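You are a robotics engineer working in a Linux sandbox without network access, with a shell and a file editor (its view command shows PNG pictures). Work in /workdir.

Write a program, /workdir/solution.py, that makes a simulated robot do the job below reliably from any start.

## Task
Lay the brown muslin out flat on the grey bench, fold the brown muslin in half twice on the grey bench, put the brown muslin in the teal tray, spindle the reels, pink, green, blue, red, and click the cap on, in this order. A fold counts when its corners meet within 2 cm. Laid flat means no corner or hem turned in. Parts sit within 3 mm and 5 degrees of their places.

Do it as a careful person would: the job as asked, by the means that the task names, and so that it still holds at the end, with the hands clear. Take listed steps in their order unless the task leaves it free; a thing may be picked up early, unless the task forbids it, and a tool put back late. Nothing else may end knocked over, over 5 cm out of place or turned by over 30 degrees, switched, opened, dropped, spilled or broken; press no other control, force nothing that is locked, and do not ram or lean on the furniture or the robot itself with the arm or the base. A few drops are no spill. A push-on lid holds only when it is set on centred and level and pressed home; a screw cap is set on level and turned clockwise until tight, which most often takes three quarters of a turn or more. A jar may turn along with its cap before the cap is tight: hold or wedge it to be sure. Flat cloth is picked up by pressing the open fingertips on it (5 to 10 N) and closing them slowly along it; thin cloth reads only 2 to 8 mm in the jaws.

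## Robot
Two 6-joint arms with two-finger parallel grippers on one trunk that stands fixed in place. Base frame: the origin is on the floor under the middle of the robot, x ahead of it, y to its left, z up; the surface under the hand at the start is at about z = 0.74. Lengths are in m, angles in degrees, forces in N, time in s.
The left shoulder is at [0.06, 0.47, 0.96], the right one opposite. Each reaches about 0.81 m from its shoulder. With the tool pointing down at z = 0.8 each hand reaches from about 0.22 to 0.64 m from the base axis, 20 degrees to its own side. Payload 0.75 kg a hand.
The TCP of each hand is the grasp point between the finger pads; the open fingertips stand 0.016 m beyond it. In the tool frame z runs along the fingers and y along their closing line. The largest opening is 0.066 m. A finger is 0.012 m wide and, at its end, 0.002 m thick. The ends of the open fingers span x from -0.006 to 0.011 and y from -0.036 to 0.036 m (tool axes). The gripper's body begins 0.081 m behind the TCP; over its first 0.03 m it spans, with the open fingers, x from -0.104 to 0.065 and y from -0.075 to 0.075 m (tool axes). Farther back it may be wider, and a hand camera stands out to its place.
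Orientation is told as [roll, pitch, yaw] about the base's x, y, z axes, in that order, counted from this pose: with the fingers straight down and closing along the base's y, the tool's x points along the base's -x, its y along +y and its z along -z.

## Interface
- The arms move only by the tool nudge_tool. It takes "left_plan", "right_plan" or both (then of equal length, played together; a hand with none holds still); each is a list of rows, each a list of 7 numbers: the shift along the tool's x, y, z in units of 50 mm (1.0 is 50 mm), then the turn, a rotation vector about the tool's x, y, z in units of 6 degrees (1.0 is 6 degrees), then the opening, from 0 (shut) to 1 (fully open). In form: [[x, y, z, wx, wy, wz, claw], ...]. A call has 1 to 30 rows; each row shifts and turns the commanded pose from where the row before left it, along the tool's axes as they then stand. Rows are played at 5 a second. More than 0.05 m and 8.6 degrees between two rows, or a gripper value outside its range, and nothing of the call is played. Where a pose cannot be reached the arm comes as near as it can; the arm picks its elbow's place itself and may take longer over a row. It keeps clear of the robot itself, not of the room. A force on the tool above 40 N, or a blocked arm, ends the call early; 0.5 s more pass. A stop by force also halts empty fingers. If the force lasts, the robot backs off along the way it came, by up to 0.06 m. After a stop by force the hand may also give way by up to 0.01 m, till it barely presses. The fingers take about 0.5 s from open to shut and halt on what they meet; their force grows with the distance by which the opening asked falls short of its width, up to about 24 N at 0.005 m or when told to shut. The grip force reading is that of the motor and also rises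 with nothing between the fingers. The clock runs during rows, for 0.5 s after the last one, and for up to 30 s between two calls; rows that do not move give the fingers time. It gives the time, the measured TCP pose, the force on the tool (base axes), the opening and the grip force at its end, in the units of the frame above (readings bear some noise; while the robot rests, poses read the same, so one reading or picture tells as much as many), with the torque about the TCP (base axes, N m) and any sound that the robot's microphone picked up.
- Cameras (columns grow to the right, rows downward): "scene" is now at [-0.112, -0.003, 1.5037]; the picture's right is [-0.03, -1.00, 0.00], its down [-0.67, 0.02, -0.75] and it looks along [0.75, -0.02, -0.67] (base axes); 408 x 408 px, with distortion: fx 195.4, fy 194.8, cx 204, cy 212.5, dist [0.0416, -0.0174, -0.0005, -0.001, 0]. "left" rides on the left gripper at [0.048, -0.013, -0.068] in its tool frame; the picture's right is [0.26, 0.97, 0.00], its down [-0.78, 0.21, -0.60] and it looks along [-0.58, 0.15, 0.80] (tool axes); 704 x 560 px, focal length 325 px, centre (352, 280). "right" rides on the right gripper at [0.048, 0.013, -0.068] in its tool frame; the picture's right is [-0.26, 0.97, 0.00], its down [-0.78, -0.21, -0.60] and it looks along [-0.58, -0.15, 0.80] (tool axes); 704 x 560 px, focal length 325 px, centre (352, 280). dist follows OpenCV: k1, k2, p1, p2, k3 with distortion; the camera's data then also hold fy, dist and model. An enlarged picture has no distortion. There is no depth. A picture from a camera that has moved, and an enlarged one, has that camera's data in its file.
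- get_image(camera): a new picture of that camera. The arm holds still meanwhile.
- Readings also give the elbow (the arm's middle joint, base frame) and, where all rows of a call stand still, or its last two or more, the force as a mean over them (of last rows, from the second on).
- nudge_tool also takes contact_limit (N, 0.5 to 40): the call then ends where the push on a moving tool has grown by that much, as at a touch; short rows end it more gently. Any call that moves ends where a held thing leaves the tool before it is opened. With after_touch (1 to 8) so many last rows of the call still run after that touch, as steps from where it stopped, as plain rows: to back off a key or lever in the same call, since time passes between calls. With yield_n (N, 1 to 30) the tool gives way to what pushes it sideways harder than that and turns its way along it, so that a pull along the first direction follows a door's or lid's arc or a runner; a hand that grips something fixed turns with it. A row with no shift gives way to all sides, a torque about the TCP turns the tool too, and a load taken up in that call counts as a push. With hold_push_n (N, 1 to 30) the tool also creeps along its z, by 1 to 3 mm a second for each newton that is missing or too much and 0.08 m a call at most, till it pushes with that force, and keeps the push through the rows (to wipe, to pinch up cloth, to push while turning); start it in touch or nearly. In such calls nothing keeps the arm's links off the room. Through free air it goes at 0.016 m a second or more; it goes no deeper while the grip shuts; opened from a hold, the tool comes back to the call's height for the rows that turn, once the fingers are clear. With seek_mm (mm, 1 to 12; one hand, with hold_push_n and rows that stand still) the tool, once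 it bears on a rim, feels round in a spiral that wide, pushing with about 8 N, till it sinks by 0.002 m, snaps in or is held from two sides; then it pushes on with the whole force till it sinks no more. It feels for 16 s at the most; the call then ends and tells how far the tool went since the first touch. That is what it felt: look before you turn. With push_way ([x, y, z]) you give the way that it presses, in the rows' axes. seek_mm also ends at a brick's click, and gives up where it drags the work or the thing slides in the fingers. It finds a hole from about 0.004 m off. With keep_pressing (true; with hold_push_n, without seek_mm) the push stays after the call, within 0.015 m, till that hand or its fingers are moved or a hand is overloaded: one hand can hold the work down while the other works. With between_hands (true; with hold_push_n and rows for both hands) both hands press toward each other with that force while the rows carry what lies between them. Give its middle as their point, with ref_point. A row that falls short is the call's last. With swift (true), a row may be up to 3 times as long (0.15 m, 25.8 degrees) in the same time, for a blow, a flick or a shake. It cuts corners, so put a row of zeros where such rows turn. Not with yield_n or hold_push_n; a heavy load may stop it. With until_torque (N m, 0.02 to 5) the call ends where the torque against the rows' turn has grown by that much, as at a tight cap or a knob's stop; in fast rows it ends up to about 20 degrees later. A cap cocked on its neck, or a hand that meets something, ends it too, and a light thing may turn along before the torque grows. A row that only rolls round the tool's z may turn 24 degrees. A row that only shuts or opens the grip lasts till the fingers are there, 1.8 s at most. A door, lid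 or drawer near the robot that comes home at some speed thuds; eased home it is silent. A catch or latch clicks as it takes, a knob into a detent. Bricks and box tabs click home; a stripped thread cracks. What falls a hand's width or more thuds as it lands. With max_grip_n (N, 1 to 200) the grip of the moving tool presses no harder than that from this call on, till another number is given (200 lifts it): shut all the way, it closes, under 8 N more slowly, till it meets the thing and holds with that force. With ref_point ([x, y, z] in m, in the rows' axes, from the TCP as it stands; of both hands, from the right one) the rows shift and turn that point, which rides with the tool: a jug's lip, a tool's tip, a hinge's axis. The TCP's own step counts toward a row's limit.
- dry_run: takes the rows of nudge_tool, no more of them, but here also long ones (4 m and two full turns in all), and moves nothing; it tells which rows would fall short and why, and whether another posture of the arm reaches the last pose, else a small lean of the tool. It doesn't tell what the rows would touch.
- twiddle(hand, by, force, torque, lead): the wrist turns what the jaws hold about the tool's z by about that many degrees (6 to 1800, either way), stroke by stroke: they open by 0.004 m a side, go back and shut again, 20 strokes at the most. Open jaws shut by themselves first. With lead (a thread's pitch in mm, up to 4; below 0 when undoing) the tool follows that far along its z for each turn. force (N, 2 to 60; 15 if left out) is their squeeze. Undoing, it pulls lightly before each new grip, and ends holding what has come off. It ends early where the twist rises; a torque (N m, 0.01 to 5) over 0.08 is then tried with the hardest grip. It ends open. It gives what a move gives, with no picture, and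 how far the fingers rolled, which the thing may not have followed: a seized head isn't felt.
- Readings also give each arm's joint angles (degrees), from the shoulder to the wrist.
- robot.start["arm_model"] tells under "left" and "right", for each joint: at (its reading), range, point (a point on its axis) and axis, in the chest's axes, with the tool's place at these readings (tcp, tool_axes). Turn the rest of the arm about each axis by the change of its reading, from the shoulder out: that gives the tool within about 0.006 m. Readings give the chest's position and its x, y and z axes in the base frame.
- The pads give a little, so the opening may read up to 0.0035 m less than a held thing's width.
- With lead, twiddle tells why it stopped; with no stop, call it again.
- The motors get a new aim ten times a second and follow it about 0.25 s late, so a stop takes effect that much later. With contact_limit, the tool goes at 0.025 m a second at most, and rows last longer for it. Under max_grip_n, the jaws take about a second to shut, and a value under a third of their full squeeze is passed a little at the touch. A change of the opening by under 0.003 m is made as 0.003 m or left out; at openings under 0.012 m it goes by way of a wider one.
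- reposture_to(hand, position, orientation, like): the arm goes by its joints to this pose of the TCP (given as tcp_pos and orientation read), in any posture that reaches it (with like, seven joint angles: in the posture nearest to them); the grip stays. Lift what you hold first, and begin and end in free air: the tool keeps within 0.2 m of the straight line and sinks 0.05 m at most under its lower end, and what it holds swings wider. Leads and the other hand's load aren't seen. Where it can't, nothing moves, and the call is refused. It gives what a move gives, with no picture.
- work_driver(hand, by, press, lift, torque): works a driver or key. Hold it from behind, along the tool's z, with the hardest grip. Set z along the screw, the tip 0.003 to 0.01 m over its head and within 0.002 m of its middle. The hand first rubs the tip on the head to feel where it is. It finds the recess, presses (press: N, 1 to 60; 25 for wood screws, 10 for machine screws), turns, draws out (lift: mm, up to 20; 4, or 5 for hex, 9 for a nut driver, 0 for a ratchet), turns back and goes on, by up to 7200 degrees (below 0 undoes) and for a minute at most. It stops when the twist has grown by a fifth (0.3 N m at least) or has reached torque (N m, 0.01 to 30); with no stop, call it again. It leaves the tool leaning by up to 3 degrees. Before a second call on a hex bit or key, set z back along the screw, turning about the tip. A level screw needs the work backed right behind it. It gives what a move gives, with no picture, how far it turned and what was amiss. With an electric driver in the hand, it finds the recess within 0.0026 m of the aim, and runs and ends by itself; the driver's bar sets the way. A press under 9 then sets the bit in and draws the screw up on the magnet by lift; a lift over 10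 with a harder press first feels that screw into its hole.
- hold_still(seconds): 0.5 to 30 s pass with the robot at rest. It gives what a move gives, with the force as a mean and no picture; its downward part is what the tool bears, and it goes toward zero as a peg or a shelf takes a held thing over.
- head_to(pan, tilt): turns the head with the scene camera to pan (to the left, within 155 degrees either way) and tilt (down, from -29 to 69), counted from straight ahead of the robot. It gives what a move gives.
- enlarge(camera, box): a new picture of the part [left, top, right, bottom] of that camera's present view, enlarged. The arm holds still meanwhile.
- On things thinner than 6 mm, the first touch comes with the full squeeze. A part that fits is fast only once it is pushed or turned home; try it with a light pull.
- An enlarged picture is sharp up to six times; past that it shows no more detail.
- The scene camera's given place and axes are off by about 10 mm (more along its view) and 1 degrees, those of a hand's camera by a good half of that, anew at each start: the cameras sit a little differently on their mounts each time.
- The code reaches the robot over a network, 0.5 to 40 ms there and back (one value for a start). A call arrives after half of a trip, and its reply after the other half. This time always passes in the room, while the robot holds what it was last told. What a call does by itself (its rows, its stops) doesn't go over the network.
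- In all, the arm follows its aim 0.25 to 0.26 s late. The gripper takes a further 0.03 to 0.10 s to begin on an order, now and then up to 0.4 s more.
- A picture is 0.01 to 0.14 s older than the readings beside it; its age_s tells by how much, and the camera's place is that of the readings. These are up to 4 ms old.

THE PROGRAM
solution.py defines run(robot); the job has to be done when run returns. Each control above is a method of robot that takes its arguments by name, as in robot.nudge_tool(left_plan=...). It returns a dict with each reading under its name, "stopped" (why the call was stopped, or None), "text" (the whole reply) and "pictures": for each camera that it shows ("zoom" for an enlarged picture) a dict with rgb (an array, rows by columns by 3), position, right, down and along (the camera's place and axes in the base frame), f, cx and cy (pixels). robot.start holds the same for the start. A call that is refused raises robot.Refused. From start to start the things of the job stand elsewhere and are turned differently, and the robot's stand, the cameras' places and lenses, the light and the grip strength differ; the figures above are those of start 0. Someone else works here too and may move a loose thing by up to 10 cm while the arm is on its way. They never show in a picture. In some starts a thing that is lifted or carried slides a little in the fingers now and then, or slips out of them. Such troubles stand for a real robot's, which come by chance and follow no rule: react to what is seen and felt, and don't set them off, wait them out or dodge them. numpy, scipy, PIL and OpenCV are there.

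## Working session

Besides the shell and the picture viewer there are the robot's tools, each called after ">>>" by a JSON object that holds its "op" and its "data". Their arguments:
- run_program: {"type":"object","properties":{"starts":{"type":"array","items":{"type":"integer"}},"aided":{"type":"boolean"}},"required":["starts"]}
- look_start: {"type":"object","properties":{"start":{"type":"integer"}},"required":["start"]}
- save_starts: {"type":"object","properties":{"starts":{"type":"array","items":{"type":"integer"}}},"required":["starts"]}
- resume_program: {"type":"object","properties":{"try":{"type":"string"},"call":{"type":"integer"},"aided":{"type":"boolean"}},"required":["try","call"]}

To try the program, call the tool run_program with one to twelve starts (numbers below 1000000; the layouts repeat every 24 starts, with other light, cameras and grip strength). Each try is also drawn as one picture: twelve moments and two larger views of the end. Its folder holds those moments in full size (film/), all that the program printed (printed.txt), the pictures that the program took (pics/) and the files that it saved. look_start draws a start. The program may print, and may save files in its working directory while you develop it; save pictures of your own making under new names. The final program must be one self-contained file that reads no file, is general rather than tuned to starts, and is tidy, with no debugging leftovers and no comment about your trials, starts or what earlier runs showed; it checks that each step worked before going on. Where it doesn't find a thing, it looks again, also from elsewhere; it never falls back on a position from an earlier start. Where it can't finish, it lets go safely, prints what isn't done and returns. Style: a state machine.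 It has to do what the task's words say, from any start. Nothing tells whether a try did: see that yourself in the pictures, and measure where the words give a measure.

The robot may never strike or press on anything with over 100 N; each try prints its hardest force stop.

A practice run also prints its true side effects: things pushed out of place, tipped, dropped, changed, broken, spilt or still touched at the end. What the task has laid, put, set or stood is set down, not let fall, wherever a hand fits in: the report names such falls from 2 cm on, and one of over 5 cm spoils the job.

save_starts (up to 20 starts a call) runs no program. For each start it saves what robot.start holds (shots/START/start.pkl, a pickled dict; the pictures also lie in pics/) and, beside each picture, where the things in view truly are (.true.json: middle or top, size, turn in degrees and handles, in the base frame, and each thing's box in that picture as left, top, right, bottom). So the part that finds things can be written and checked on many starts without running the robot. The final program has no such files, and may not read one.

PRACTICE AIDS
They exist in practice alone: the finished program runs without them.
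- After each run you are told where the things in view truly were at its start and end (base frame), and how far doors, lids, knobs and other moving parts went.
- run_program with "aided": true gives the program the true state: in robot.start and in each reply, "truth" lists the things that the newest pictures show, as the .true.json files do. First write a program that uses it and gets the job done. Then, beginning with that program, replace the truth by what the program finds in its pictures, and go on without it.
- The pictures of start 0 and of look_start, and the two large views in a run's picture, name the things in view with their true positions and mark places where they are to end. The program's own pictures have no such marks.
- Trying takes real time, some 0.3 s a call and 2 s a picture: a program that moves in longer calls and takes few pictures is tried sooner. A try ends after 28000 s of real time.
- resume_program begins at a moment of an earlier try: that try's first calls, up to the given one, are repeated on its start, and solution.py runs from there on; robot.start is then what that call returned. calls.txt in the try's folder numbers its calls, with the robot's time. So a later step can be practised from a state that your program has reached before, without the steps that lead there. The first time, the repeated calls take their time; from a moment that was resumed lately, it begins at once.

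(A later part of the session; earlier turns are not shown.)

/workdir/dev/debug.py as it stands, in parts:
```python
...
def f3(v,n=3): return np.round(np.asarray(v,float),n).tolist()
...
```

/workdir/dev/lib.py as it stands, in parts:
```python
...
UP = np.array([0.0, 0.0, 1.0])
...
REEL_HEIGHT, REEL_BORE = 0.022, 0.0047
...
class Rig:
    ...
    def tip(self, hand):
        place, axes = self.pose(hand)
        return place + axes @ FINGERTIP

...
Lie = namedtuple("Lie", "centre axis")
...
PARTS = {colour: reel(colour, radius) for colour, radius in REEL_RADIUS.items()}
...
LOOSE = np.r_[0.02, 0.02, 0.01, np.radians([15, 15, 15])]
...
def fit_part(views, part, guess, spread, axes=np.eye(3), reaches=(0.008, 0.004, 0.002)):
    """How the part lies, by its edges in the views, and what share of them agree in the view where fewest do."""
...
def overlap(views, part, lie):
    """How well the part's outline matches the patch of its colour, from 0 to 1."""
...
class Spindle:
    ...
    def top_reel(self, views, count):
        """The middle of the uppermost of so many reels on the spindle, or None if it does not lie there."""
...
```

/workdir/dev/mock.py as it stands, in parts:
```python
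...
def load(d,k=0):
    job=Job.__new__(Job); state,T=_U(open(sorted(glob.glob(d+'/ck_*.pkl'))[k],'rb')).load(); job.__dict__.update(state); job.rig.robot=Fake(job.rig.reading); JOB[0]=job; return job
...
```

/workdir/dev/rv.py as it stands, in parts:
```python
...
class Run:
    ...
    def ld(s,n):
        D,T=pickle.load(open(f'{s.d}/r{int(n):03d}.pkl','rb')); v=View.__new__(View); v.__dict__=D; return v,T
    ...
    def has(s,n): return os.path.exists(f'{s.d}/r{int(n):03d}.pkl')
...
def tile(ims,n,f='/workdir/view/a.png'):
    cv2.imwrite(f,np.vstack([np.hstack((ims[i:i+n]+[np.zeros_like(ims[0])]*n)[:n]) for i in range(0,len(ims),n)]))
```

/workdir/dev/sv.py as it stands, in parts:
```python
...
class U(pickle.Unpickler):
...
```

```bash
cd /workdir && cat src/b_rig.py; sed -n 238,250p src/g_muslin.py; ls runs/115_start25 | head -80; tail -30 runs/115_start25/log.txt | cut -c1-200; grep -E 'TROUBLE|checkpoint' runs/115_start28/log.txt | cut -c1-150
```

```text
# ---------------------------------------------------------------- moving and looking

class Rig:
    """The robot, spoken to in true base-frame poses."""

    def __init__(self, robot):
        self.robot = robot
        self.reading = dict(robot.start)
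        self.arms = {h: Arm(h, robot.start) for h in HANDS}
        self.aim = {h: read_pose(self.reading, h) for h in HANDS}
        self.lead = {h: np.zeros(6) for h in HANDS}
        self.jaws = {h: self.opening(h) for h in HANDS}
        self.scene_error = np.zeros(6)
        self.scene = None
        self.grey = {}

    def call(self, control, **arguments):
        try:
            reply = getattr(self.robot, control)(**arguments)
        except self.robot.Refused as refusal:
            self.aim = {h: read_pose(self.reading, h) for h in HANDS}
            raise Trouble(f"{control} was refused: {refusal}") from refusal
        self.reading.update(reply)
        return reply

    def pose(self, hand):
        return self.arms[hand].true_pose(*read_pose(self.reading, hand))

    def tip(self, hand):
        place, axes = self.pose(hand)
        return place + axes @ FINGERTIP

    def opening(self, hand):
        return self.reading[hand + "_opening"]

    def force(self, hand):
        return np.array(self.reading[hand + "_contact_force"], float)

    def aimed_pose(self, hand):
        return self.arms[hand].true_pose(*self.aim[hand])

    def rows_along(self, hand, path):
        """Rows for a path, with every joint's command leading by its dead band in the way that it turns."""
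        arm, rows = self.arms[hand], []
        sent = arm.turned(self.aim[hand], self.lead[hand])
        for place, axes, opening in path:
            last, aim = self.aim[hand], arm.pose_to_read(place, axes)
            room = 1 - max(norm(aim[0] - last[0]) / 0.05, norm(rotvec_of(last[1].T @ aim[1])) / 0.15)
            band = arm.dead_band(place)
            swing = np.clip(8 * arm.turns_between(last, aim), -2.5 * room * band, 2.5 * room * band)
            self.aim[hand], self.jaws[hand] = aim, opening
            self.lead[hand] = np.clip(self.lead[hand] + swing, -band, band)
            (place, axes), sent = sent, arm.turned(aim, self.lead[hand])
            rows.append([float(x) for x in (*(axes.T @ (sent[0] - place) / 0.05), *(np.degrees(rotvec_of(axes.T @ sent[1])) / 6),
                                            np.clip(opening / FULL_OPENING, 0, 1))])
        return rows

    def anchor(self, hand):
        """Count the next rows from where the hand has got to, so that what it fell short by is made up for."""
        arm, here = self.arms[hand], read_pose(self.reading, hand)
        band = arm.dead_band(here[0])
        self.lead[hand] = np.clip(self.lead[hand] + arm.turns_between(here, self.aim[hand]), -band, band)
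        self.aim[hand] = here

    def play(self, paths, pressing=False, **options):
        """Play equally long lists of (place, axes, opening); tells why the motion was stopped, if it was."""
        plans = {hand + "_plan": self.rows_along(hand, path) for hand, path in paths.items()}
        stopped = None
        for first in range(0, len(next(iter(plans.values()))), 30):
            stopped = self.call("nudge_tool", **{key: plan[first:first + 30] for key, plan in plans.items()}, **options)["stopped"]
            if stopped:
                break
        if stopped or not pressing:
            for hand in paths:
                self.anchor(hand)
        return stopped

    def follow(self, routes, step=0.035, opening=None, **options):
        """Move each hand through its list of (place, axes) waypoints, the hands in step with each other."""
        routes = {h: [self.aimed_pose(h)] + list(route) for h, route in routes.items()}
        legs = [max(max(norm(r[i + 1][0] - r[i][0]) / step, norm(rotvec_of(r[i][1].T @ r[i + 1][1])) / 0.1, 0.05)
                    for r in routes.values()) for i in range(len(next(iter(routes.values()))) - 1)]
        count = int(np.ceil(sum(legs)))
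        pace = np.r_[0.5, np.ones(count - 1), 0.5] if count > 1 else np.ones(1)
        progress = np.interp(np.cumsum(pace) / pace.sum() * sum(legs), np.r_[0, np.cumsum(legs)], range(len(legs) + 1))
        paths = {}
        for hand, route in routes.items():
            width = (opening or {}).get(hand, self.jaws[hand])
            paths[hand] = []
            for t in progress:
                i = min(int(t), len(legs) - 1)
                (p0, a0), (p1, a1) = route[i], route[i + 1]
                place, axes = p0 + (t - i) * (p1 - p0), a0 @ turn((t - i) * rotvec_of(a0.T @ a1))
                paths[hand].append((place, axes, width))
        return self.play(paths, **options)

    def move(self, goals, within=None, **options):
        """Move each hand straight to its (place, axes)."""
        return self.follow({h: [goal] for h, goal in goals.items()}, **options) or self.correct(goals, within)

    def correct(self, goals, within):
        """Make up for what is left of a motion, until the fingertips are within that distance of their goals."""
        for _ in range(4 if within else 0):
            off = {h: [(p, a)] for h, (p, a) in goals.items() if norm(self.tip(h) - p - a @ FINGERTIP) > within}
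            stopped = self.follow(off) if off else None
            if stopped or not off:
                return stopped
        return None

    def set_jaws(self, openings, rows=1, **options):
        """Open or shut the jaws in so many rows, while the hands stand still."""
        plans = {hand + "_plan": [[0.0] * 6 + [float(np.clip(w / FULL_OPENING, 0, 1))]
                                  for w in np.linspace(self.jaws[hand], width, rows + 1)[1:]]
                 for hand, width in openings.items()}
        self.jaws.update(openings)
        return self.call("nudge_tool", **plans, **options)["stopped"]

    def placed(self, camera, picture):
        """The picture as a View from where its camera truly is."""
        view = View(picture)
        view.grey = self.grey.get(camera)
        if camera == "scene":
            return view.moved(view.place + self.scene_error[:3], turn(self.scene_error[3:]) @ view.axes)
        place, axes = self.pose(camera)
        offset, mount = self.arms[camera].camera_mount()
        return view.moved(place + axes @ offset, axes @ mount)

    def look(self, hand):
        return self.placed(hand, self.call("get_image", camera=hand)["pictures"][hand])

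    def enlarge(self, camera, whole, points, margin=0.0):
        """An enlarged picture of the part of the whole view that holds the points."""
        uv = whole.project(points).reshape(-1, 2)
        pad = margin * whole.focal[0] / float(np.min(whole.depth(points)))
        half = np.clip(np.max((np.ptp(uv, axis=0) / 2 + pad) / whole.size), 1 / 12, 0.5) * whole.size
        middle = np.clip((uv.min(0) + uv.max(0)) / 2, half, whole.size - half)
        box = [float(x) for x in np.r_[middle - half, middle + half]]
        return self.placed(camera, self.call("enlarge", camera=camera, box=box)["pictures"]["zoom"])

    def scene_view(self, points, margin=0.0):
        return self.enlarge("scene", self.scene, points, margin)
            if gain + last < 0.02:
                return norm(apart) - 0.004

    def let_go(self, hands, opening=0.04, rows=2):
        """Open the hands where they are and lift them off."""
        rig = self.rig
        rig.set_jaws({h: opening for h in hands}, rows)
        rig.follow({h: [reachable_pose(rig, h, rig.tip(h) + 0.05 * UP, rig.pose(h)[1])] for h in hands}, step=0.02)

    def release(self, hands, opening=0.04, rows=2):
        self.let_go(hands, opening, rows)
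        park(self.rig, hands)

calls.txt
ck.txt
ck_0045_move_tray_aside.pkl
ck_0049_thread_reel.pkl
ck_0072_check_reel.pkl
ck_0076_thread_reel.pkl
ck_0098_check_reel.pkl
ck_0102_thread_reel.pkl
ck_0133_check_reel.pkl
ck_0137_thread_reel.pkl
ck_0156_check_reel.pkl
ck_0160_put_cap_on.pkl
ck_0188_put_cap_on.pkl
ck_0209_check_cap.pkl
ck_0231_check_cap.pkl
ck_0253_check_cap.pkl
ck_0275_check_cap.pkl
ck_0297_check_cap.pkl
ck_0319_check_cap.pkl
ck_0341_check_cap.pkl
ck_0363_check_cap.pkl
ck_0385_check_cap.pkl
ck_0407_check_cap.pkl
ck_0429_check_cap.pkl
ck_0451_check_cap.pkl
ck_0473_check_cap.pkl
ck_0495_check_cap.pkl
ck_0517_check_cap.pkl
ck_0539_check_cap.pkl
ck_0561_check_cap.pkl
ck_0583_check_cap.pkl
ck_0605_check_cap.pkl
ck_0606_done.pkl
film
film.png
log.txt
pics
printed.txt
r047.pkl
r047.png
r049.pkl
r049.png
r051.pkl
r051.png
r053.pkl
r053.png
r055.pkl
r055.png
r063.pkl
r063.png
r074.pkl
r074.png
r076.pkl
r076.png
r078.pkl
r078.png
r080.pkl
r080.png
r082.pkl
r082.png
r089.pkl
r089.png
r100.pkl
r100.png
r102.pkl
r102.png
r104.pkl
r104.png
r106.pkl
r106.png
r109.pkl
r109.png
r111.pkl
r111.png
r119.pkl
r119.png
r135.pkl
r135.png
r137.pkl
r137.png
TROUBLE check_cap the end of the spindle is not in sight
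== checkpoint 539 check_cap 559.6
   cap [-0.4, -8.3, -4.9] 16.1 0.4
   tip score 0.27
   tip [0.5638, -0.2547, 0.8599] 0.26
   tip score 0.31
   tip score 0.29
   tip [0.563, -0.2359, 0.8602] 0.18
   tip score 0.32
TROUBLE check_cap the end of the spindle is not in sight
== checkpoint 561 check_cap 577.4
   cap [0.3, -9.7, -1.2] 12.1 0.46
   tip score 0.28
   tip [0.569, -0.2519, 0.8608] 0.15
   tip score 0.34
   tip score 0.31
   tip [0.5634, -0.2381, 0.8601] 0.29
   tip score 0.29
TROUBLE check_cap the end of the spindle is not in sight
== checkpoint 583 check_cap 594.8
   cap [0.9, -8.8, -3.6] 35.1 0.65
   tip score 0.3
   tip [0.562, -0.2379, 0.8592] 0.31
   tip score 0.28
   tip score 0.32
   tip [0.5635, -0.2359, 0.859] 0.22
   tip score 0.32
TROUBLE check_cap the end of the spindle is not in sight
== checkpoint 605 check_cap 612.3
== checkpoint 606 done 613.0
== checkpoint 45 move_tray_aside 66.6
== checkpoint 49 thread_reel 77.2
== checkpoint 76 check_reel 117.5
== checkpoint 80 thread_reel 119.9
TROUBLE thread_reel the reel does not go on the rod
== checkpoint 125 check_reel 212.1
== checkpoint 129 thread_reel 215.3
== checkpoint 154 check_reel 245.8
== checkpoint 158 thread_reel 248.2
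== checkpoint 184 check_reel 283.2
== checkpoint 188 thread_reel 285.7
== checkpoint 214 check_reel 314.1
== checkpoint 218 put_cap_on 316.7
== checkpoint 244 put_cap_on 349.8
TROUBLE put_cap_on the cap part has swung round in the jaws
== checkpoint 280 check_cap 402.8
== checkpoint 288 put_cap_on 408.8
TROUBLE put_cap_on the cap part has swung round in the jaws
== checkpoint 323 check_cap 459.5
== checkpoint 331 put_cap_on 465.3
TROUBLE put_cap_on the cap part is no longer where it was seen
== checkpoint 339 check_cap 479.6
== checkpoint 347 put_cap_on 485.7
TROUBLE put_cap_on the cap part has swung round in the jaws
== checkpoint 383 check_cap 540.8
== checkpoint 391 put_cap_on 546.8
== checkpoint 416 check_cap 580.4
== checkpoint 421 done 585.4
```

```bash
cd /workdir && awk '/checkpoint 160/,/checkpoint 253/' runs/115_start25/log.txt | cut -c1-260; echo ------; awk '/checkpoint 80 /,/checkpoint 125/' runs/115_start28/log.txt | cut -c1-260;  awk '/checkpoint 218/,/checkpoint 421/' runs/115_start28/log.txt | cut -c1-200; cat dev/rv.py; ls runs/115_start25/r2[01]*.png
```

```text
== checkpoint 160 put_cap_on 223.7
   lie [0.5159, -0.1642, 0.7502] [-0.04, 0.99, 0.11] 0.79 0.79
   lie [0.5167, -0.1649, 0.7505] [-0.05, 1.0, -0.02] 0.98 0.93
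  pick cap yaw 92 lean 20 False
   hover [0.9, 1.0, -0.2] 0.98
   gripped [181 t253.9] right tip[0.5161, -0.1682, 0.743] lean20 F[-4.9, -4.3, 2.3] w0.0207
   set down cap lean 40 [186 t263.1] right tip[0.3952, -0.1175, 0.7466] lean40 F[0.7, 0.7, 1.0] w0.0207
== checkpoint 188 put_cap_on 265.3
   lie [0.4052, -0.1254, 0.7487] [0.0, -0.02, 1.0] 0.96 0.93
  pick cap yaw 45 lean 2 True
   hover [0.1, 0.3, 0.4] 1.0
   gripped [200 t284.9] right tip[0.4068, -0.1227, 0.7432] lean2 F[-2.7, -2.1, 1.3] w0.0208
   in hand [5.2, -0.0, 8.0] [-0.03, 0.014, -0.999] 0.94 1 was [5.9, -0.0, 9.0]
   over [-0.5, -0.2, 3.4] 9.0
   STOP 206 stopped in row 4 (right hand): it sank and bears again, or is held from two sides; the commanded pose is now the measured one
   felt [1.3, -0.0, -9.1] [206 t294.2] right tip[0.5641, -0.2447, 0.8515] lean1 F[2.2, 0.5, 6.8] w0.0198 ['the right tool went since the first touch: [0.002, 0.0006, -0.0044]', 'heard: snap', 'stopped in row 4 (right hand): it sank and bears again, or is held 
   in hand [7.3, 0.1, 4.1] [-0.034, -0.003, -0.999] 0.98 1 was [5.2, -0.0, 8.0]
   cap bottom [-0.9, -0.7, -5.2]
== checkpoint 209 check_cap 296.6
   threaded 4 [-0.4, -1.1, 1.9] 4.8 0.42
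   cap [0.8, 1.0, -1.3] 1.4 0.56
   tip score 0.29
   tip [0.5675, -0.2519, 0.8605] 0.26
   tip score 0.3
   tip score 0.27
   tip [0.5706, -0.2509, 0.8607] 0.17
   tip score 0.31
TROUBLE check_cap the end of the spindle is not in sight
== checkpoint 231 check_cap 313.2
   cap [-1.5, -8.3, -3.7] 11.3 0.5
   tip score 0.26
   tip [0.5629, -0.2544, 0.8601] 0.28
   tip score 0.31
   tip score 0.28
   tip [0.5682, -0.2525, 0.8596] 0.24
   tip score 0.32
TROUBLE check_cap the end of the spindle is not in sight
== checkpoint 253 check_cap 330.9
------
== checkpoint 80 thread_reel 119.9
   lie [0.3123, -0.233, 0.7582] [-0.24, 0.0, 0.97] 0.83 0.94
  pick green yaw 42 lean 14 True
   hover [-0.5, 0.9, 0.3] 1.0
   gripped [90 t133.9] right tip[0.3125, -0.2323, 0.7558] lean14 F[0.3, 0.9, 7.6] w0.0493
   in hand [3.3, -0.2, 11.6] [0.032, 0.035, -0.999] 0.99 1 was [3.3, 0.0, 12.3]
   over [-0.8, -0.1, 3.7] 9.0
   entered [2.5, 1.7, 2.6] [99 t143.1] right tip[0.5667, -0.2499, 0.8669] lean2 F[-3.6, -2.0, 17.2] w0.0493
   felt [3.8, 5.6, -71.6] [100 t151.6] right tip[0.5673, -0.2467, 0.7926] lean7 F[-4.8, -4.3, 9.5] w0.0492 ['the right tool went since the first touch: [-0.0002, 0.0022, -0.0741]']
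   in hand [3.5, -0.2, 10.9] [-0.078, 0.031, -0.996] 0.98 1 was [3.3, -0.2, 11.6]
   over [-0.2, 0.1, 4.2] 9.0
   entered [3.6, 1.6, 4.1] [106 t157.8] right tip[0.5682, -0.2497, 0.8677] lean6 F[-1.8, -2.3, 16.4] w0.0492
   felt [4.8, -0.8, 4.4] [107 t174.6] right tip[0.5694, -0.252, 0.868] lean6 F[8.2, 1.6, 7.3] w0.0492 ['the right tool went since the first touch: [0.0016, -0.0021, 0.0]']
   in hand [3.5, -0.1, 10.9] [-0.08, 0.028, -0.996] 0.99 1 was [3.5, -0.2, 10.9]
   over [-0.7, 0.4, 4.7] 9.0
   entered [3.0, 1.8, 4.0] [112 t178.4] right tip[0.5677, -0.2495, 0.8676] lean6 F[-3.2, -2.1, 16.0] w0.0492
   felt [5.3, 0.2, 3.8] [113 t195.2] right tip[0.57, -0.2512, 0.8674] lean6 F[0.8, 0.8, 11.9] w0.0492 ['the right tool went since the first touch: [0.0023, -0.0017, -0.0001]']
TROUBLE thread_reel the reel does not go on the rod
   set down green lean 5 [121 t205.9] right tip[0.4053, -0.0832, 0.7483] lean5 F[-3.0, -4.3, 2.2] w0.0492
== checkpoint 125 check_reel 212.1
== checkpoint 218 put_cap_on 316.7
   lie [0.5905, -0.3218, 0.7564] [0.0, -0.01, 1.0] 1.0 0.95
  pick cap yaw 46 lean 21 False
   hover [-0.6, -0.9, 0.1] 1.0
   gripped [236 t337.0] right tip[0.5907, -0.3207, 0.7541] lean21 F[0.8, -0.4, 0.7] w0.0206
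   set down cap lean 21 [242 t347.3] right tip[0.4024, -0.1216, 0.7502] lean21 F[-3.4, -2.7, 0.8] w0.0206
== checkpoint 244 put_cap_on 349.8
   lie [0.4043, -0.1219, 0.7485] [-0.02, -0.02, 1.0] 0.96 0.91
  pick cap yaw 45 lean 1 True
   hover [-0.1, -0.1, 0.2] 0.98
   gripped [259 t371.2] right tip[0.4044, -0.1224, 0.7418] lean2 F[1.4, 0.7, 5.2] w0.0208
   in hand [3.4, -0.2, 7.3] [-0.035, -0.004, -0.999] 0.94 1 was [3.0, 0.0, 8.1]
   over [0.8, 1.5, 5.2] 9.0
   STOP 268 stopped in row 4 (right hand): it sank and bears again, or is held from two sides; the commanded pose is now the measured one
   felt [8.9, 6.2, -5.8] [268 t386.4] right tip[0.5779, -0.2388, 0.8518] lean5 F[-0.4, 0.4, 1.8] w0.0193 ['the right tool went since the first touch: [0.0044, 0.0031, -0.0098]', 'stopped in row 4 (rig
   in hand [2.6, -0.2, 1.9] [-0.695, 0.016, -0.719] 0.98 2 was [3.4, -0.2, 7.3]
   cap bottom [4.0, 3.8, 1.5]
   in hand [2.5, -0.2, 2.0] [-0.694, 0.021, -0.72] 1.0 1 was [2.6, -0.2, 1.9]
TROUBLE put_cap_on the cap part has swung round in the jaws
   set down cap lean 40 [276 t395.8] right tip[0.4087, -0.1304, 0.7451] lean40 F[-2.4, -3.2, 1.6] w0.0193
== checkpoint 280 check_cap 402.8
   threaded 4 [-0.7, 0.4, 4.7] 0.5 0.94
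   cap [3.1, -1.1, 4.1] 5.0 0.19
   tip score 0.66
   tip [0.5689, -0.245, 0.8574] 0.83
== checkpoint 288 put_cap_on 408.8
   lie [0.4006, -0.1198, 0.7485] [0.0, -0.02, 1.0] 0.98 0.93
  pick cap yaw 46 lean 1 True
   hover [-0.5, -0.1, 0.0] 1.0
   gripped [302 t426.9] right tip[0.4008, -0.1195, 0.7428] lean1 F[-2.1, -2.8, 0.3] w0.0205
   in hand [4.4, -0.2, 8.1] [-0.033, 0.005, -0.999] 0.94 1 was [4.2, 0.0, 9.3]
   over [3.0, 0.7, 8.4] 9.0
   STOP 311 stopped in row 4 (right hand): it sank and bears again, or is held from two sides; the commanded pose is now the measured one
   felt [16.2, 10.5, -6.9] [311 t443.1] right tip[0.586, -0.2338, 0.8522] lean7 F[3.7, 1.6, 1.0] w0.0192 ['the right tool went since the first touch: [0.0089, 0.0065, -0.0095]', 'stopped in row 4 (rig
   in hand [5.5, -0.5, 0.1] [-0.804, -0.02, -0.594] 0.98 2 was [4.4, -0.2, 8.1]
   cap bottom [8.0, 6.8, 3.5]
   in hand [5.4, -0.6, 0.2] [-0.803, -0.023, -0.596] 1.0 1 was [5.5, -0.5, 0.1]
TROUBLE put_cap_on the cap part has swung round in the jaws
   set down cap lean 40 [319 t452.7] right tip[0.4127, -0.1326, 0.746] lean40 F[0.8, 0.5, 1.3] w0.0192
== checkpoint 323 check_cap 459.5
   threaded 4 [-0.8, 1.0, 2.9] 0.6 0.95
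   cap [1.6, 2.4, 3.4] 16.1 0.15
   tip score 0.69
   tip [0.5687, -0.2449, 0.8576] 0.85
== checkpoint 331 put_cap_on 465.3
   lie [0.4022, -0.1207, 0.7486] [0.01, -0.02, 1.0] 0.96 0.91
  pick cap yaw 46 lean 1 True
   hover [-0.8, 1.6, 0.1] 0.19
TROUBLE put_cap_on the cap part is no longer where it was seen
== checkpoint 339 check_cap 479.6
   threaded 4 [-2.3, 0.0, 4.9] 0.7 0.88
   cap [3.2, 1.5, 2.5] 5.8 0.17
   tip score 0.61
   tip [0.5682, -0.2446, 0.8606] 0.86
== checkpoint 347 put_cap_on 485.7
   lie [0.3764, -0.0613, 0.7497] [0.0, -0.02, 1.0] 0.98 0.9
  pick cap yaw 52 lean 1 True
   hover [-0.5, -0.4, -1.5] 0.98
   gripped [364 t505.7] right tip[0.3764, -0.0624, 0.7417] lean1 F[-1.4, -1.4, 4.9] w0.0197
   in hand [3.0, -0.2, 6.0] [-0.046, 0.01, -0.999] 0.9 1 was [3.0, 0.0, 8.6]
   over [0.6, -0.1, 5.7] 9.0
   STOP 372 stopped in row 4 (right hand): it sank and bears again, or is held from two sides; the commanded pose is now the measured one
   felt [11.7, 7.3, -8.5] [372 t525.1] right tip[0.5798, -0.237, 0.8516] lean4 F[3.4, 2.1, 3.9] w0.0194 ['the right tool went since the first touch: [0.0081, 0.0052, -0.0085]', 'stopped in row 4 (righ
   in hand [0.7, -0.2, 3.5] [-0.57, 0.025, -0.821] 0.98 1 was [3.0, -0.2, 6.0]
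   cap bottom [9.5, 6.2, -4.7]
   in hand [0.7, -0.2, 3.5] [-0.582, 0.027, -0.813] 0.98 1 was [0.7, -0.2, 3.5]
TROUBLE put_cap_on the cap part has swung round in the jaws
   set down cap lean 36 [379 t533.9] right tip[0.4083, -0.1278, 0.7445] lean36 F[-2.7, -3.4, 2.9] w0.0194
== checkpoint 383 check_cap 540.8
   threaded 4 [-0.7, 0.4, 1.7] 0.8 0.91
   cap [0.6, 2.3, 4.7] 8.0 0.15
   tip score 0.63
   tip [0.5686, -0.2445, 0.8597] 0.82
== checkpoint 391 put_cap_on 546.8
   lie [0.4088, -0.1277, 0.7481] [-0.02, -0.01, 1.0] 0.94 0.91
  pick cap yaw 44 lean 1 True
   hover [-0.7, -0.8, -0.1] 1.0
   gripped [408 t566.6] right tip[0.408, -0.1285, 0.7417] lean2 F[1.4, 1.4, 6.5] w0.0203
   in hand [3.2, -0.1, 7.2] [-0.042, 0.001, -0.999] 0.9 2 was [3.2, -0.0, 8.7]
   over [-0.3, -0.2, 3.2] 9.0
   STOP 413 stopped in row 4 (right hand): it sank and bears again, or is held from two sides; the commanded pose is now the measured one
   felt [5.4, 3.4, -6.7] [413 t578.0] right tip[0.574, -0.2409, 0.8538] lean6 F[1.3, -0.2, 3.6] w0.0196 ['the right tool went since the first touch: [0.0035, 0.0024, -0.0076]', 'heard: snap', 'stopped
   in hand [3.7, -0.2, 5.5] [-0.167, 0.006, -0.986] 0.92 1 was [3.2, -0.1, 7.2]
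   cap bottom [3.8, 2.6, -5.0]
== checkpoint 416 check_cap 580.4
   threaded 4 [0.4, -0.5, -0.2] 0.9 0.67
   cap [1.6, 0.5, -1.3] 7.1 0.85
== checkpoint 421 done 585.4
# hand pictures of a reel run, with the truth in the calibrated frame
exec(open('/workdir/dev/sv.py').read())
def log(*a): pass
class Run:
    def __init__(s,d):
        s.d=d; s.state,s.T0=U(open(sorted(glob.glob(d+'/ck_*.pkl'))[0],'rb')).load()
    def ld(s,n):
        D,T=pickle.load(open(f'{s.d}/r{int(n):03d}.pkl','rb')); v=View.__new__(View); v.__dict__=D; return v,T
    def g(s,p): return gauge(s.state,s.T0,p)
    def cks(s): return [(int(l.split()[0]),l.split()[1]) for l in open(s.d+'/ck.txt')]
    def has(s,n): return os.path.exists(f'{s.d}/r{int(n):03d}.pkl')
    def tips(s):
        c=s.cks(); return [b[0] for a,b in zip(c,c[1:]) if a[1] in('check_reel','move_tray_aside') and s.has(b[0]) and s.has(b[0]-2)]
def tile(ims,n,f='/workdir/view/a.png'):
    cv2.imwrite(f,np.vstack([np.hstack((ims[i:i+n]+[np.zeros_like(ims[0])]*n)[:n]) for i in range(0,len(ims),n)]))
runs/115_start25/r203.png
runs/115_start25/r207.png
runs/115_start25/r211.png
runs/115_start25/r213.png
runs/115_start25/r215.png
runs/115_start25/r217.png
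runs/115_start25/r219.png
```

```bash
cd /workdir && cat src/f_parts.py; cat > /tmp/v1.py <<'E'
exec(open('/workdir/dev/rv.py').read())
ims=[]
for d,ns in (('runs/115_start25',(211,213)),('runs/115_start28',(418,420))):
    for n in ns:
        f=f'/workdir/{d}/r{n:03d}.png'
        if os.path.exists(f): ims.append(cv2.imread(f))
        else: print('no',f)
tile(ims,2)
E
python /tmp/v1.py; ls runs/115_start28/r4*.png
```

```text
# ---------------------------------------------------------------- seeing the round parts

# A part that is round about its axis. Its outline and the sharp circles on its ends are given as (height, radius).
Part = namedtuple("Part", "colour radius height rims circles")
Lie = namedtuple("Lie", "centre axis")


def reel(colour, radius, half=REEL_HEIGHT / 2):
    rims = (-half, radius), (half, radius)
    return Part(colour, radius, REEL_HEIGHT, rims, rims + ((-half, REEL_BORE), (half, REEL_BORE)))


PARTS = {colour: reel(colour, radius) for colour, radius in REEL_RADIUS.items()}
PARTS["cap"] = Part("wood", CAP_RADIUS, CAP_HEIGHT, ((-0.0085, CAP_RADIUS), (0.0045, CAP_RADIUS), (0.0074, 0.0098), (0.0085, 0.007)),
                    ((-0.0085, CAP_RADIUS), (-0.0085, CAP_BORE)))
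ROD_END = Part("wood", ROD_RADIUS, 0.002, ((-0.0012, ROD_RADIUS), (0.0, 0.003)), ((1e-6, 0.003),))
# How far a fit may stray from its first guess, as shifts and turns: on the bench, in the jaws (tool axes), and upright.
LOOSE = np.r_[0.02, 0.02, 0.01, np.radians([15, 15, 15])]
GRIPPED = np.r_[0.01, 0.001, 0.01, np.radians([1, 10, 1])]
UPRIGHT = np.r_[0.01, 0.01, 0.003, np.radians([0.1, 0.1, 0.1])]


def circles_of(lie, circles, count):
    points, tangents = zip(*(circle_edges(lie.centre + height * lie.axis, lie.axis, radius, count) for height, radius in circles))
    return np.concatenate(points), np.concatenate(tangents)


def silhouette(view, part, lie, count=48):
    """Points of the part along its outline in that view, and the outline's directions there."""
    points = circles_of(lie, part.rims, 48)[0]
    hull = cv2.convexHull(np.float32(view.project(points)), clockwise=True, returnPoints=False)[:, 0]
    points = points[np.r_[hull, hull[0]]]
    run = np.r_[0, np.cumsum(np.linalg.norm(np.diff(view.project(points), axis=0), axis=1))]
    before, here, after = (np.stack([np.interp((np.arange(count) + shift) % count, run / run[-1] * count, points[:, k])
                                     for k in range(3)], -1) for shift in (-0.3, 0.0, 0.3))
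    return here, unit(after - before)


def facing(view, lie, height):
    """How squarely the camera faces the end of a part at that height; below 0 it faces the other end."""
    return np.sign(height) * lie.axis @ unit(view.place - lie.centre - height * lie.axis)


def part_mask(view, part):
    return closed(opened(colour_mask(hsv_of(view.rgb, view.grey), part.colour), 1), 2)


def guess_part(view, part, near, hidden=0):
    """The patches that have the part's colour and size as (pixel, rough place), the likeliest first."""
    mask = part_mask(view, part) & (hidden == 0)
    for contour in cv2.findContours(mask, cv2.RETR_EXTERNAL, cv2.CHAIN_APPROX_SIMPLE)[0]:
        cv2.fillPoly(mask, [contour], 1)
    finds = []
    for _, area, centre in blobs(opened(mask, int(np.clip(0.45 * part.radius * view.focal[0] / view.depth(near), 1, 9))), 20):
        spot = view.on_level(centre, BOARD_Z + part.height / 2 - 0.002)
        if view.ray(centre)[2] < -0.3 and on_bench(spot):
            share = area / cv2.contourArea(np.float32(view.project(silhouette(view, part, Lie(spot, UP))[0])))
            if 0.45 < share < 1.7:
                finds.append((abs(np.log(share)) + 3 * norm(spot - near), centre, spot))
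    return [find[1:] for find in sorted(finds, key=lambda find: find[0])]


def fit_part(views, part, guess, spread, axes=np.eye(3), reaches=(0.008, 0.004, 0.002)):
    """How the part lies, by its edges in the views, and what share of them agree in the view where fewest do."""
    masks = [cv2.GaussianBlur(np.float32(part_mask(view, part)), (0, 0), 1.0) for view in views]

    def moved(points, x):
        return guess.centre + axes @ x[:3] + (points - guess.centre) @ turn(axes @ x[3:]).T

    x, lie = np.zeros(6), guess
    for reach in (*reaches, None, None):
        seen = []
        for view, mask in zip(views, masks):
            points, tangents = silhouette(view, part, lie)
            if reach:
                pixels = max(reach * view.focal[0] / view.depth(lie.centre), 3)
                uv, across, found = find_edges(view, points, tangents, pixels, None, mask, np.ones(len(points), bool))
            else:
                circles = [circle for circle in part.circles if facing(view, lie, circle[0]) > 0.3]
                if circles:
                    points, tangents = (np.concatenate(pair) for pair in zip((points, tangents), circles_of(lie, circles, 24)))
                uv, across, found = find_edges(view, points, tangents, 3)
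            seen.append((view, guess.centre + (points - lie.centre) @ turn(axes @ x[3:]), uv, across, found))

        def misses(x):
            return [np.sum((view.project(moved(points, x)) - uv) * across, 1)[found] for view, points, uv, across, found in seen]

        scale = 0.6 + 400 * (reach or 0.0)
        x = least_squares(lambda x: np.r_[np.arcsinh(np.concatenate(misses(x)) / scale), x / spread], x, x_scale=spread,
                          max_nfev=10).x
        lie = Lie(guess.centre + axes @ x[:3], turn(axes @ x[3:]) @ guess.axis)
    return lie, min(np.sum(np.abs(miss) < 1.3) / len(found) for miss, (*_, found) in zip(misses(x), seen))


def overlap(views, part, lie):
    """How well the part's outline matches the patch of its colour, from 0 to 1."""
    shares = []
    for view in views:
        mask, edge = part_mask(view, part), view.project(silhouette(view, part, lie)[0])
        inside, around = (filled(mask, edge.mean(0) + grow * (edge - edge.mean(0))) for grow in (1.0, 1.4))
        shares.append(np.sum(inside & mask) / max(np.sum(inside | (mask & around)), 1))
    return np.mean(shares)


def shows_hole(view, part, lie):
    """Whether the end of the part that faces the camera has a hole in it."""
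    height = part.height / 2 * np.sign(facing(view, lie, 1e-6))
    grey = np.float32(view.rgb).mean(2)
    middle, ring = (sample(grey, view.project(circles_of(lie, [(height, r) for r in radii], 16)[0])[:, None])
                    for radii in ((0.0008, 0.0018), (0.006,)))
    return np.median(middle) < 0.72 * np.median(ring)


def find_lie(views, part, centre):
    """How a part lies whose middle is about there, on an end or on its side, and how well it looks like that part."""
    level = [at_height(toward(yaw), 0.0) for yaw in range(0, 360, 30)]
    ways = [UP] + [unit(UP + 0.25 * way) for way in level[::3]]
    ways += level if part.colour == "wood" else sorted(level[:6], key=lambda way: -overlap(views, part, Lie(centre, way)))[:2]
    fits = [fit_part(views, part, Lie(centre, way), LOOSE) for way in ways]
    lie, agreement, match = max(((*fit, overlap(views, part, fit[0])) for fit in fits), key=lambda fit: fit[1] + 3 * fit[2])
    log('   lie', f3(lie.centre, 4), f3(lie.axis, 2), f3(agreement, 2), f3(match, 2))  #D
    return lie, agreement * (match > 0.7)


def guess_tip(views, near, within):
    """The end of the rod, as the small bright disc that both views show at the same spot; None if there is none."""
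    chart, scores = Chart(near[:2] - within, near[:2] + within, 0.0005), []
    for view in views:
        hsv = chart.draw(view, hsv_of(view.rgb, view.grey), near[2])
        inner, outer = (cv2.filter2D(hsv[..., 2] * colour_mask(hsv, "wood"), -1, disc(r) / disc(r).sum()) for r in (7, 14))
        scores.append(inner - outer)
    score = np.min(scores, 0)
    log('   tip score', f3(score.max(), 2))  #D
    return at_height(chart.to_bench(np.unravel_index(score.argmax(), score.shape)[::-1]), near[2]) if score.max() > 0.2 else None
runs/115_start28/r411.png
runs/115_start28/r414.png
runs/115_start28/r418.png
runs/115_start28/r420.png
```

View /workdir/view/a.png

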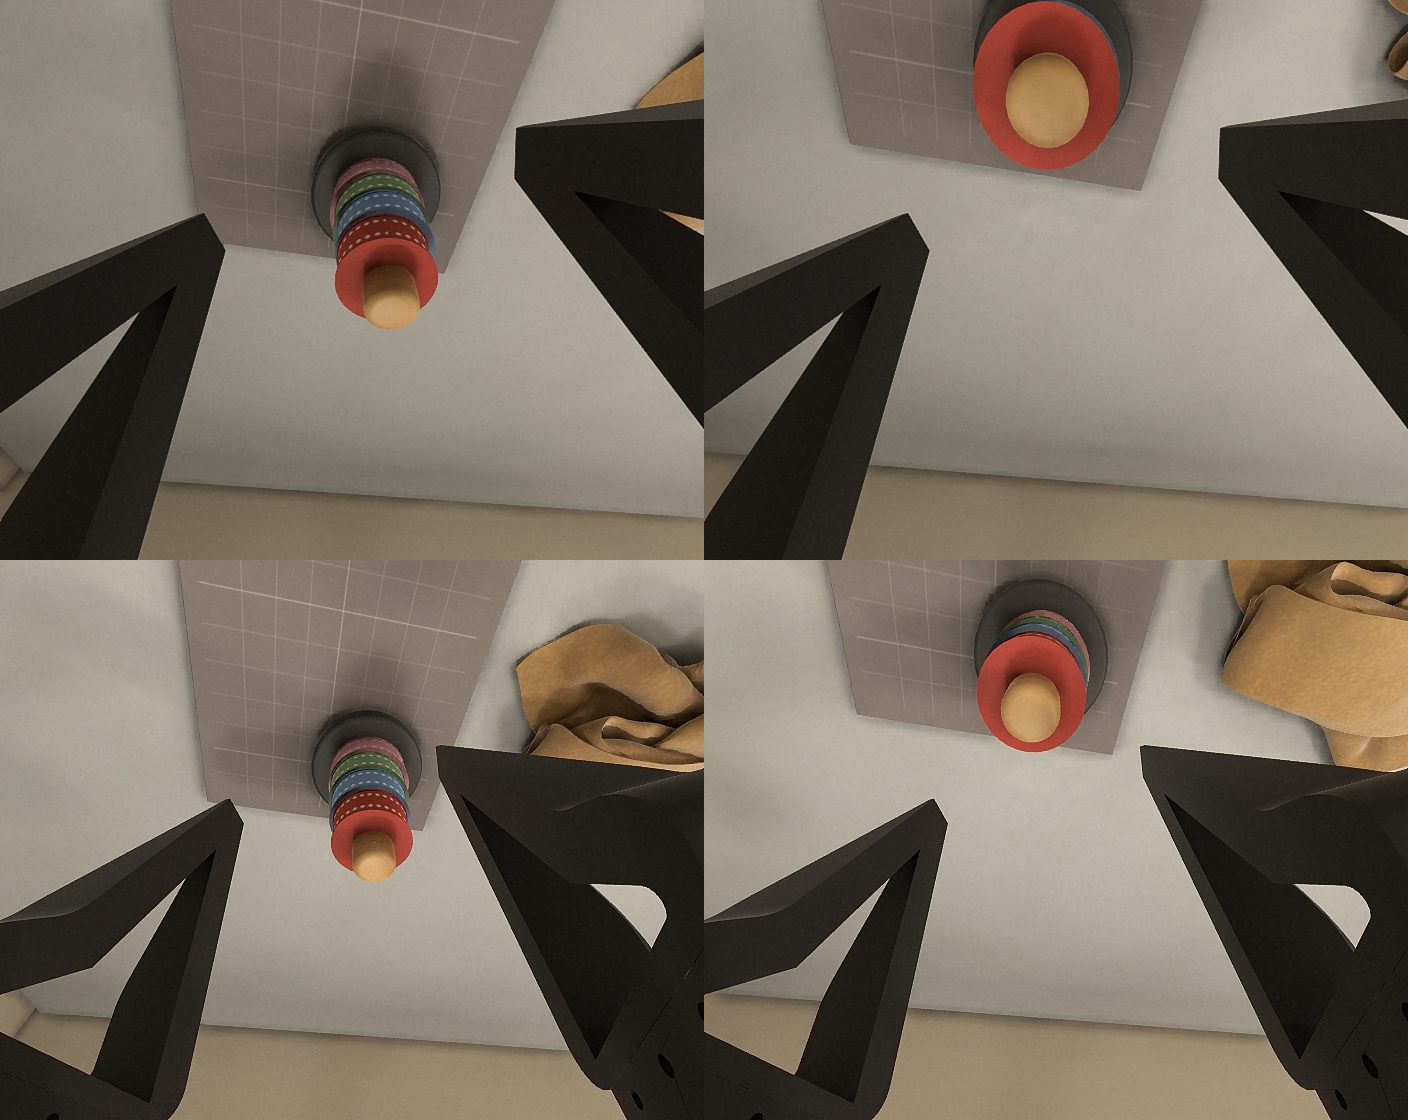

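```bash
cd /workdir && export OMP_NUM_THREADS=1 && cat > /tmp/v2.py <<'E'
exec(open('/workdir/dev/rv.py').read())
for d in sorted(glob.glob('/workdir/runs/11[345]_start*')):
    if not os.path.exists(d+'/ck.txt'): continue
    c=[(int(l.split()[0]),l.split()[1]) for l in open(d+'/ck.txt')]
    k=0
    for n,name in c:
        if name!='check_cap' or k>3: continue
        k+=1
        try: R=Run(d); state,_=U(open(f'{d}/ck_{n:04d}_{name}.pkl','rb')).load()
        except Exception as e: print(d,e); break
        sp=state['spindle']
        ns=[m for m in range(n+1,n+7) if R.has(m)][:2]
        if len(ns)<2: continue
        views=[R.ld(m)[0] for m in ns]; T=R.ld(ns[1])[1]
        reel=sp.top_reel(views,4)
        seat = sp.tip if reel is None else reel + UP * (sp.tip[2] - sp.seat(4) + REEL_HEIGHT / 2)
        fits=[fit_part(views, PARTS["cap"], Lie(seat + rise * UP, UP), LOOSE, reaches=(0.004, 0.002)) for rise in (0.0, 0.007)]
        cap=[v for k_,v in T.items() if 'cap' in k_]
        print(d[-12:],ns,reel is not None,[(f3((l.centre-seat)*1000,1),f3(a,2),f3(overlap(views,PARTS['cap'],l),2)) for l,a in fits], f3(cap[0]['centre']) if cap else '')
E
python /tmp/v2.py
```

```text
/workdir/runs/114_start24 object.__new__(Trouble) is not safe, use Trouble.__new__()
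/workdir/runs/114_start26 object.__new__(Trouble) is not safe, use Trouble.__new__()
/workdir/runs/114_start27 object.__new__(Trouble) is not safe, use Trouble.__new__()
/workdir/runs/114_start31 object.__new__(Trouble) is not safe, use Trouble.__new__()
/workdir/runs/114_start36 object.__new__(Trouble) is not safe, use Trouble.__new__()
/115_start25 [211, 213] True [([1.0, 0.9, -1.5], 0.54, 0.95), ([0.8, 1.0, -1.3], 0.56, 0.96)] [0.564, -0.244, 0.861]
/workdir/runs/115_start25 object.__new__(Trouble) is not safe, use Trouble.__new__()
/workdir/runs/115_start26 object.__new__(Trouble) is not safe, use Trouble.__new__()
/workdir/runs/115_start28 object.__new__(Trouble) is not safe, use Trouble.__new__()
/115_start31 [200, 202] True [([0.8, -0.1, -1.2], 0.92, 0.94), ([0.8, -0.1, -1.2], 0.92, 0.94)] [0.561, -0.244, 0.86]
/workdir/runs/115_start44 object.__new__(Trouble) is not safe, use Trouble.__new__()
```

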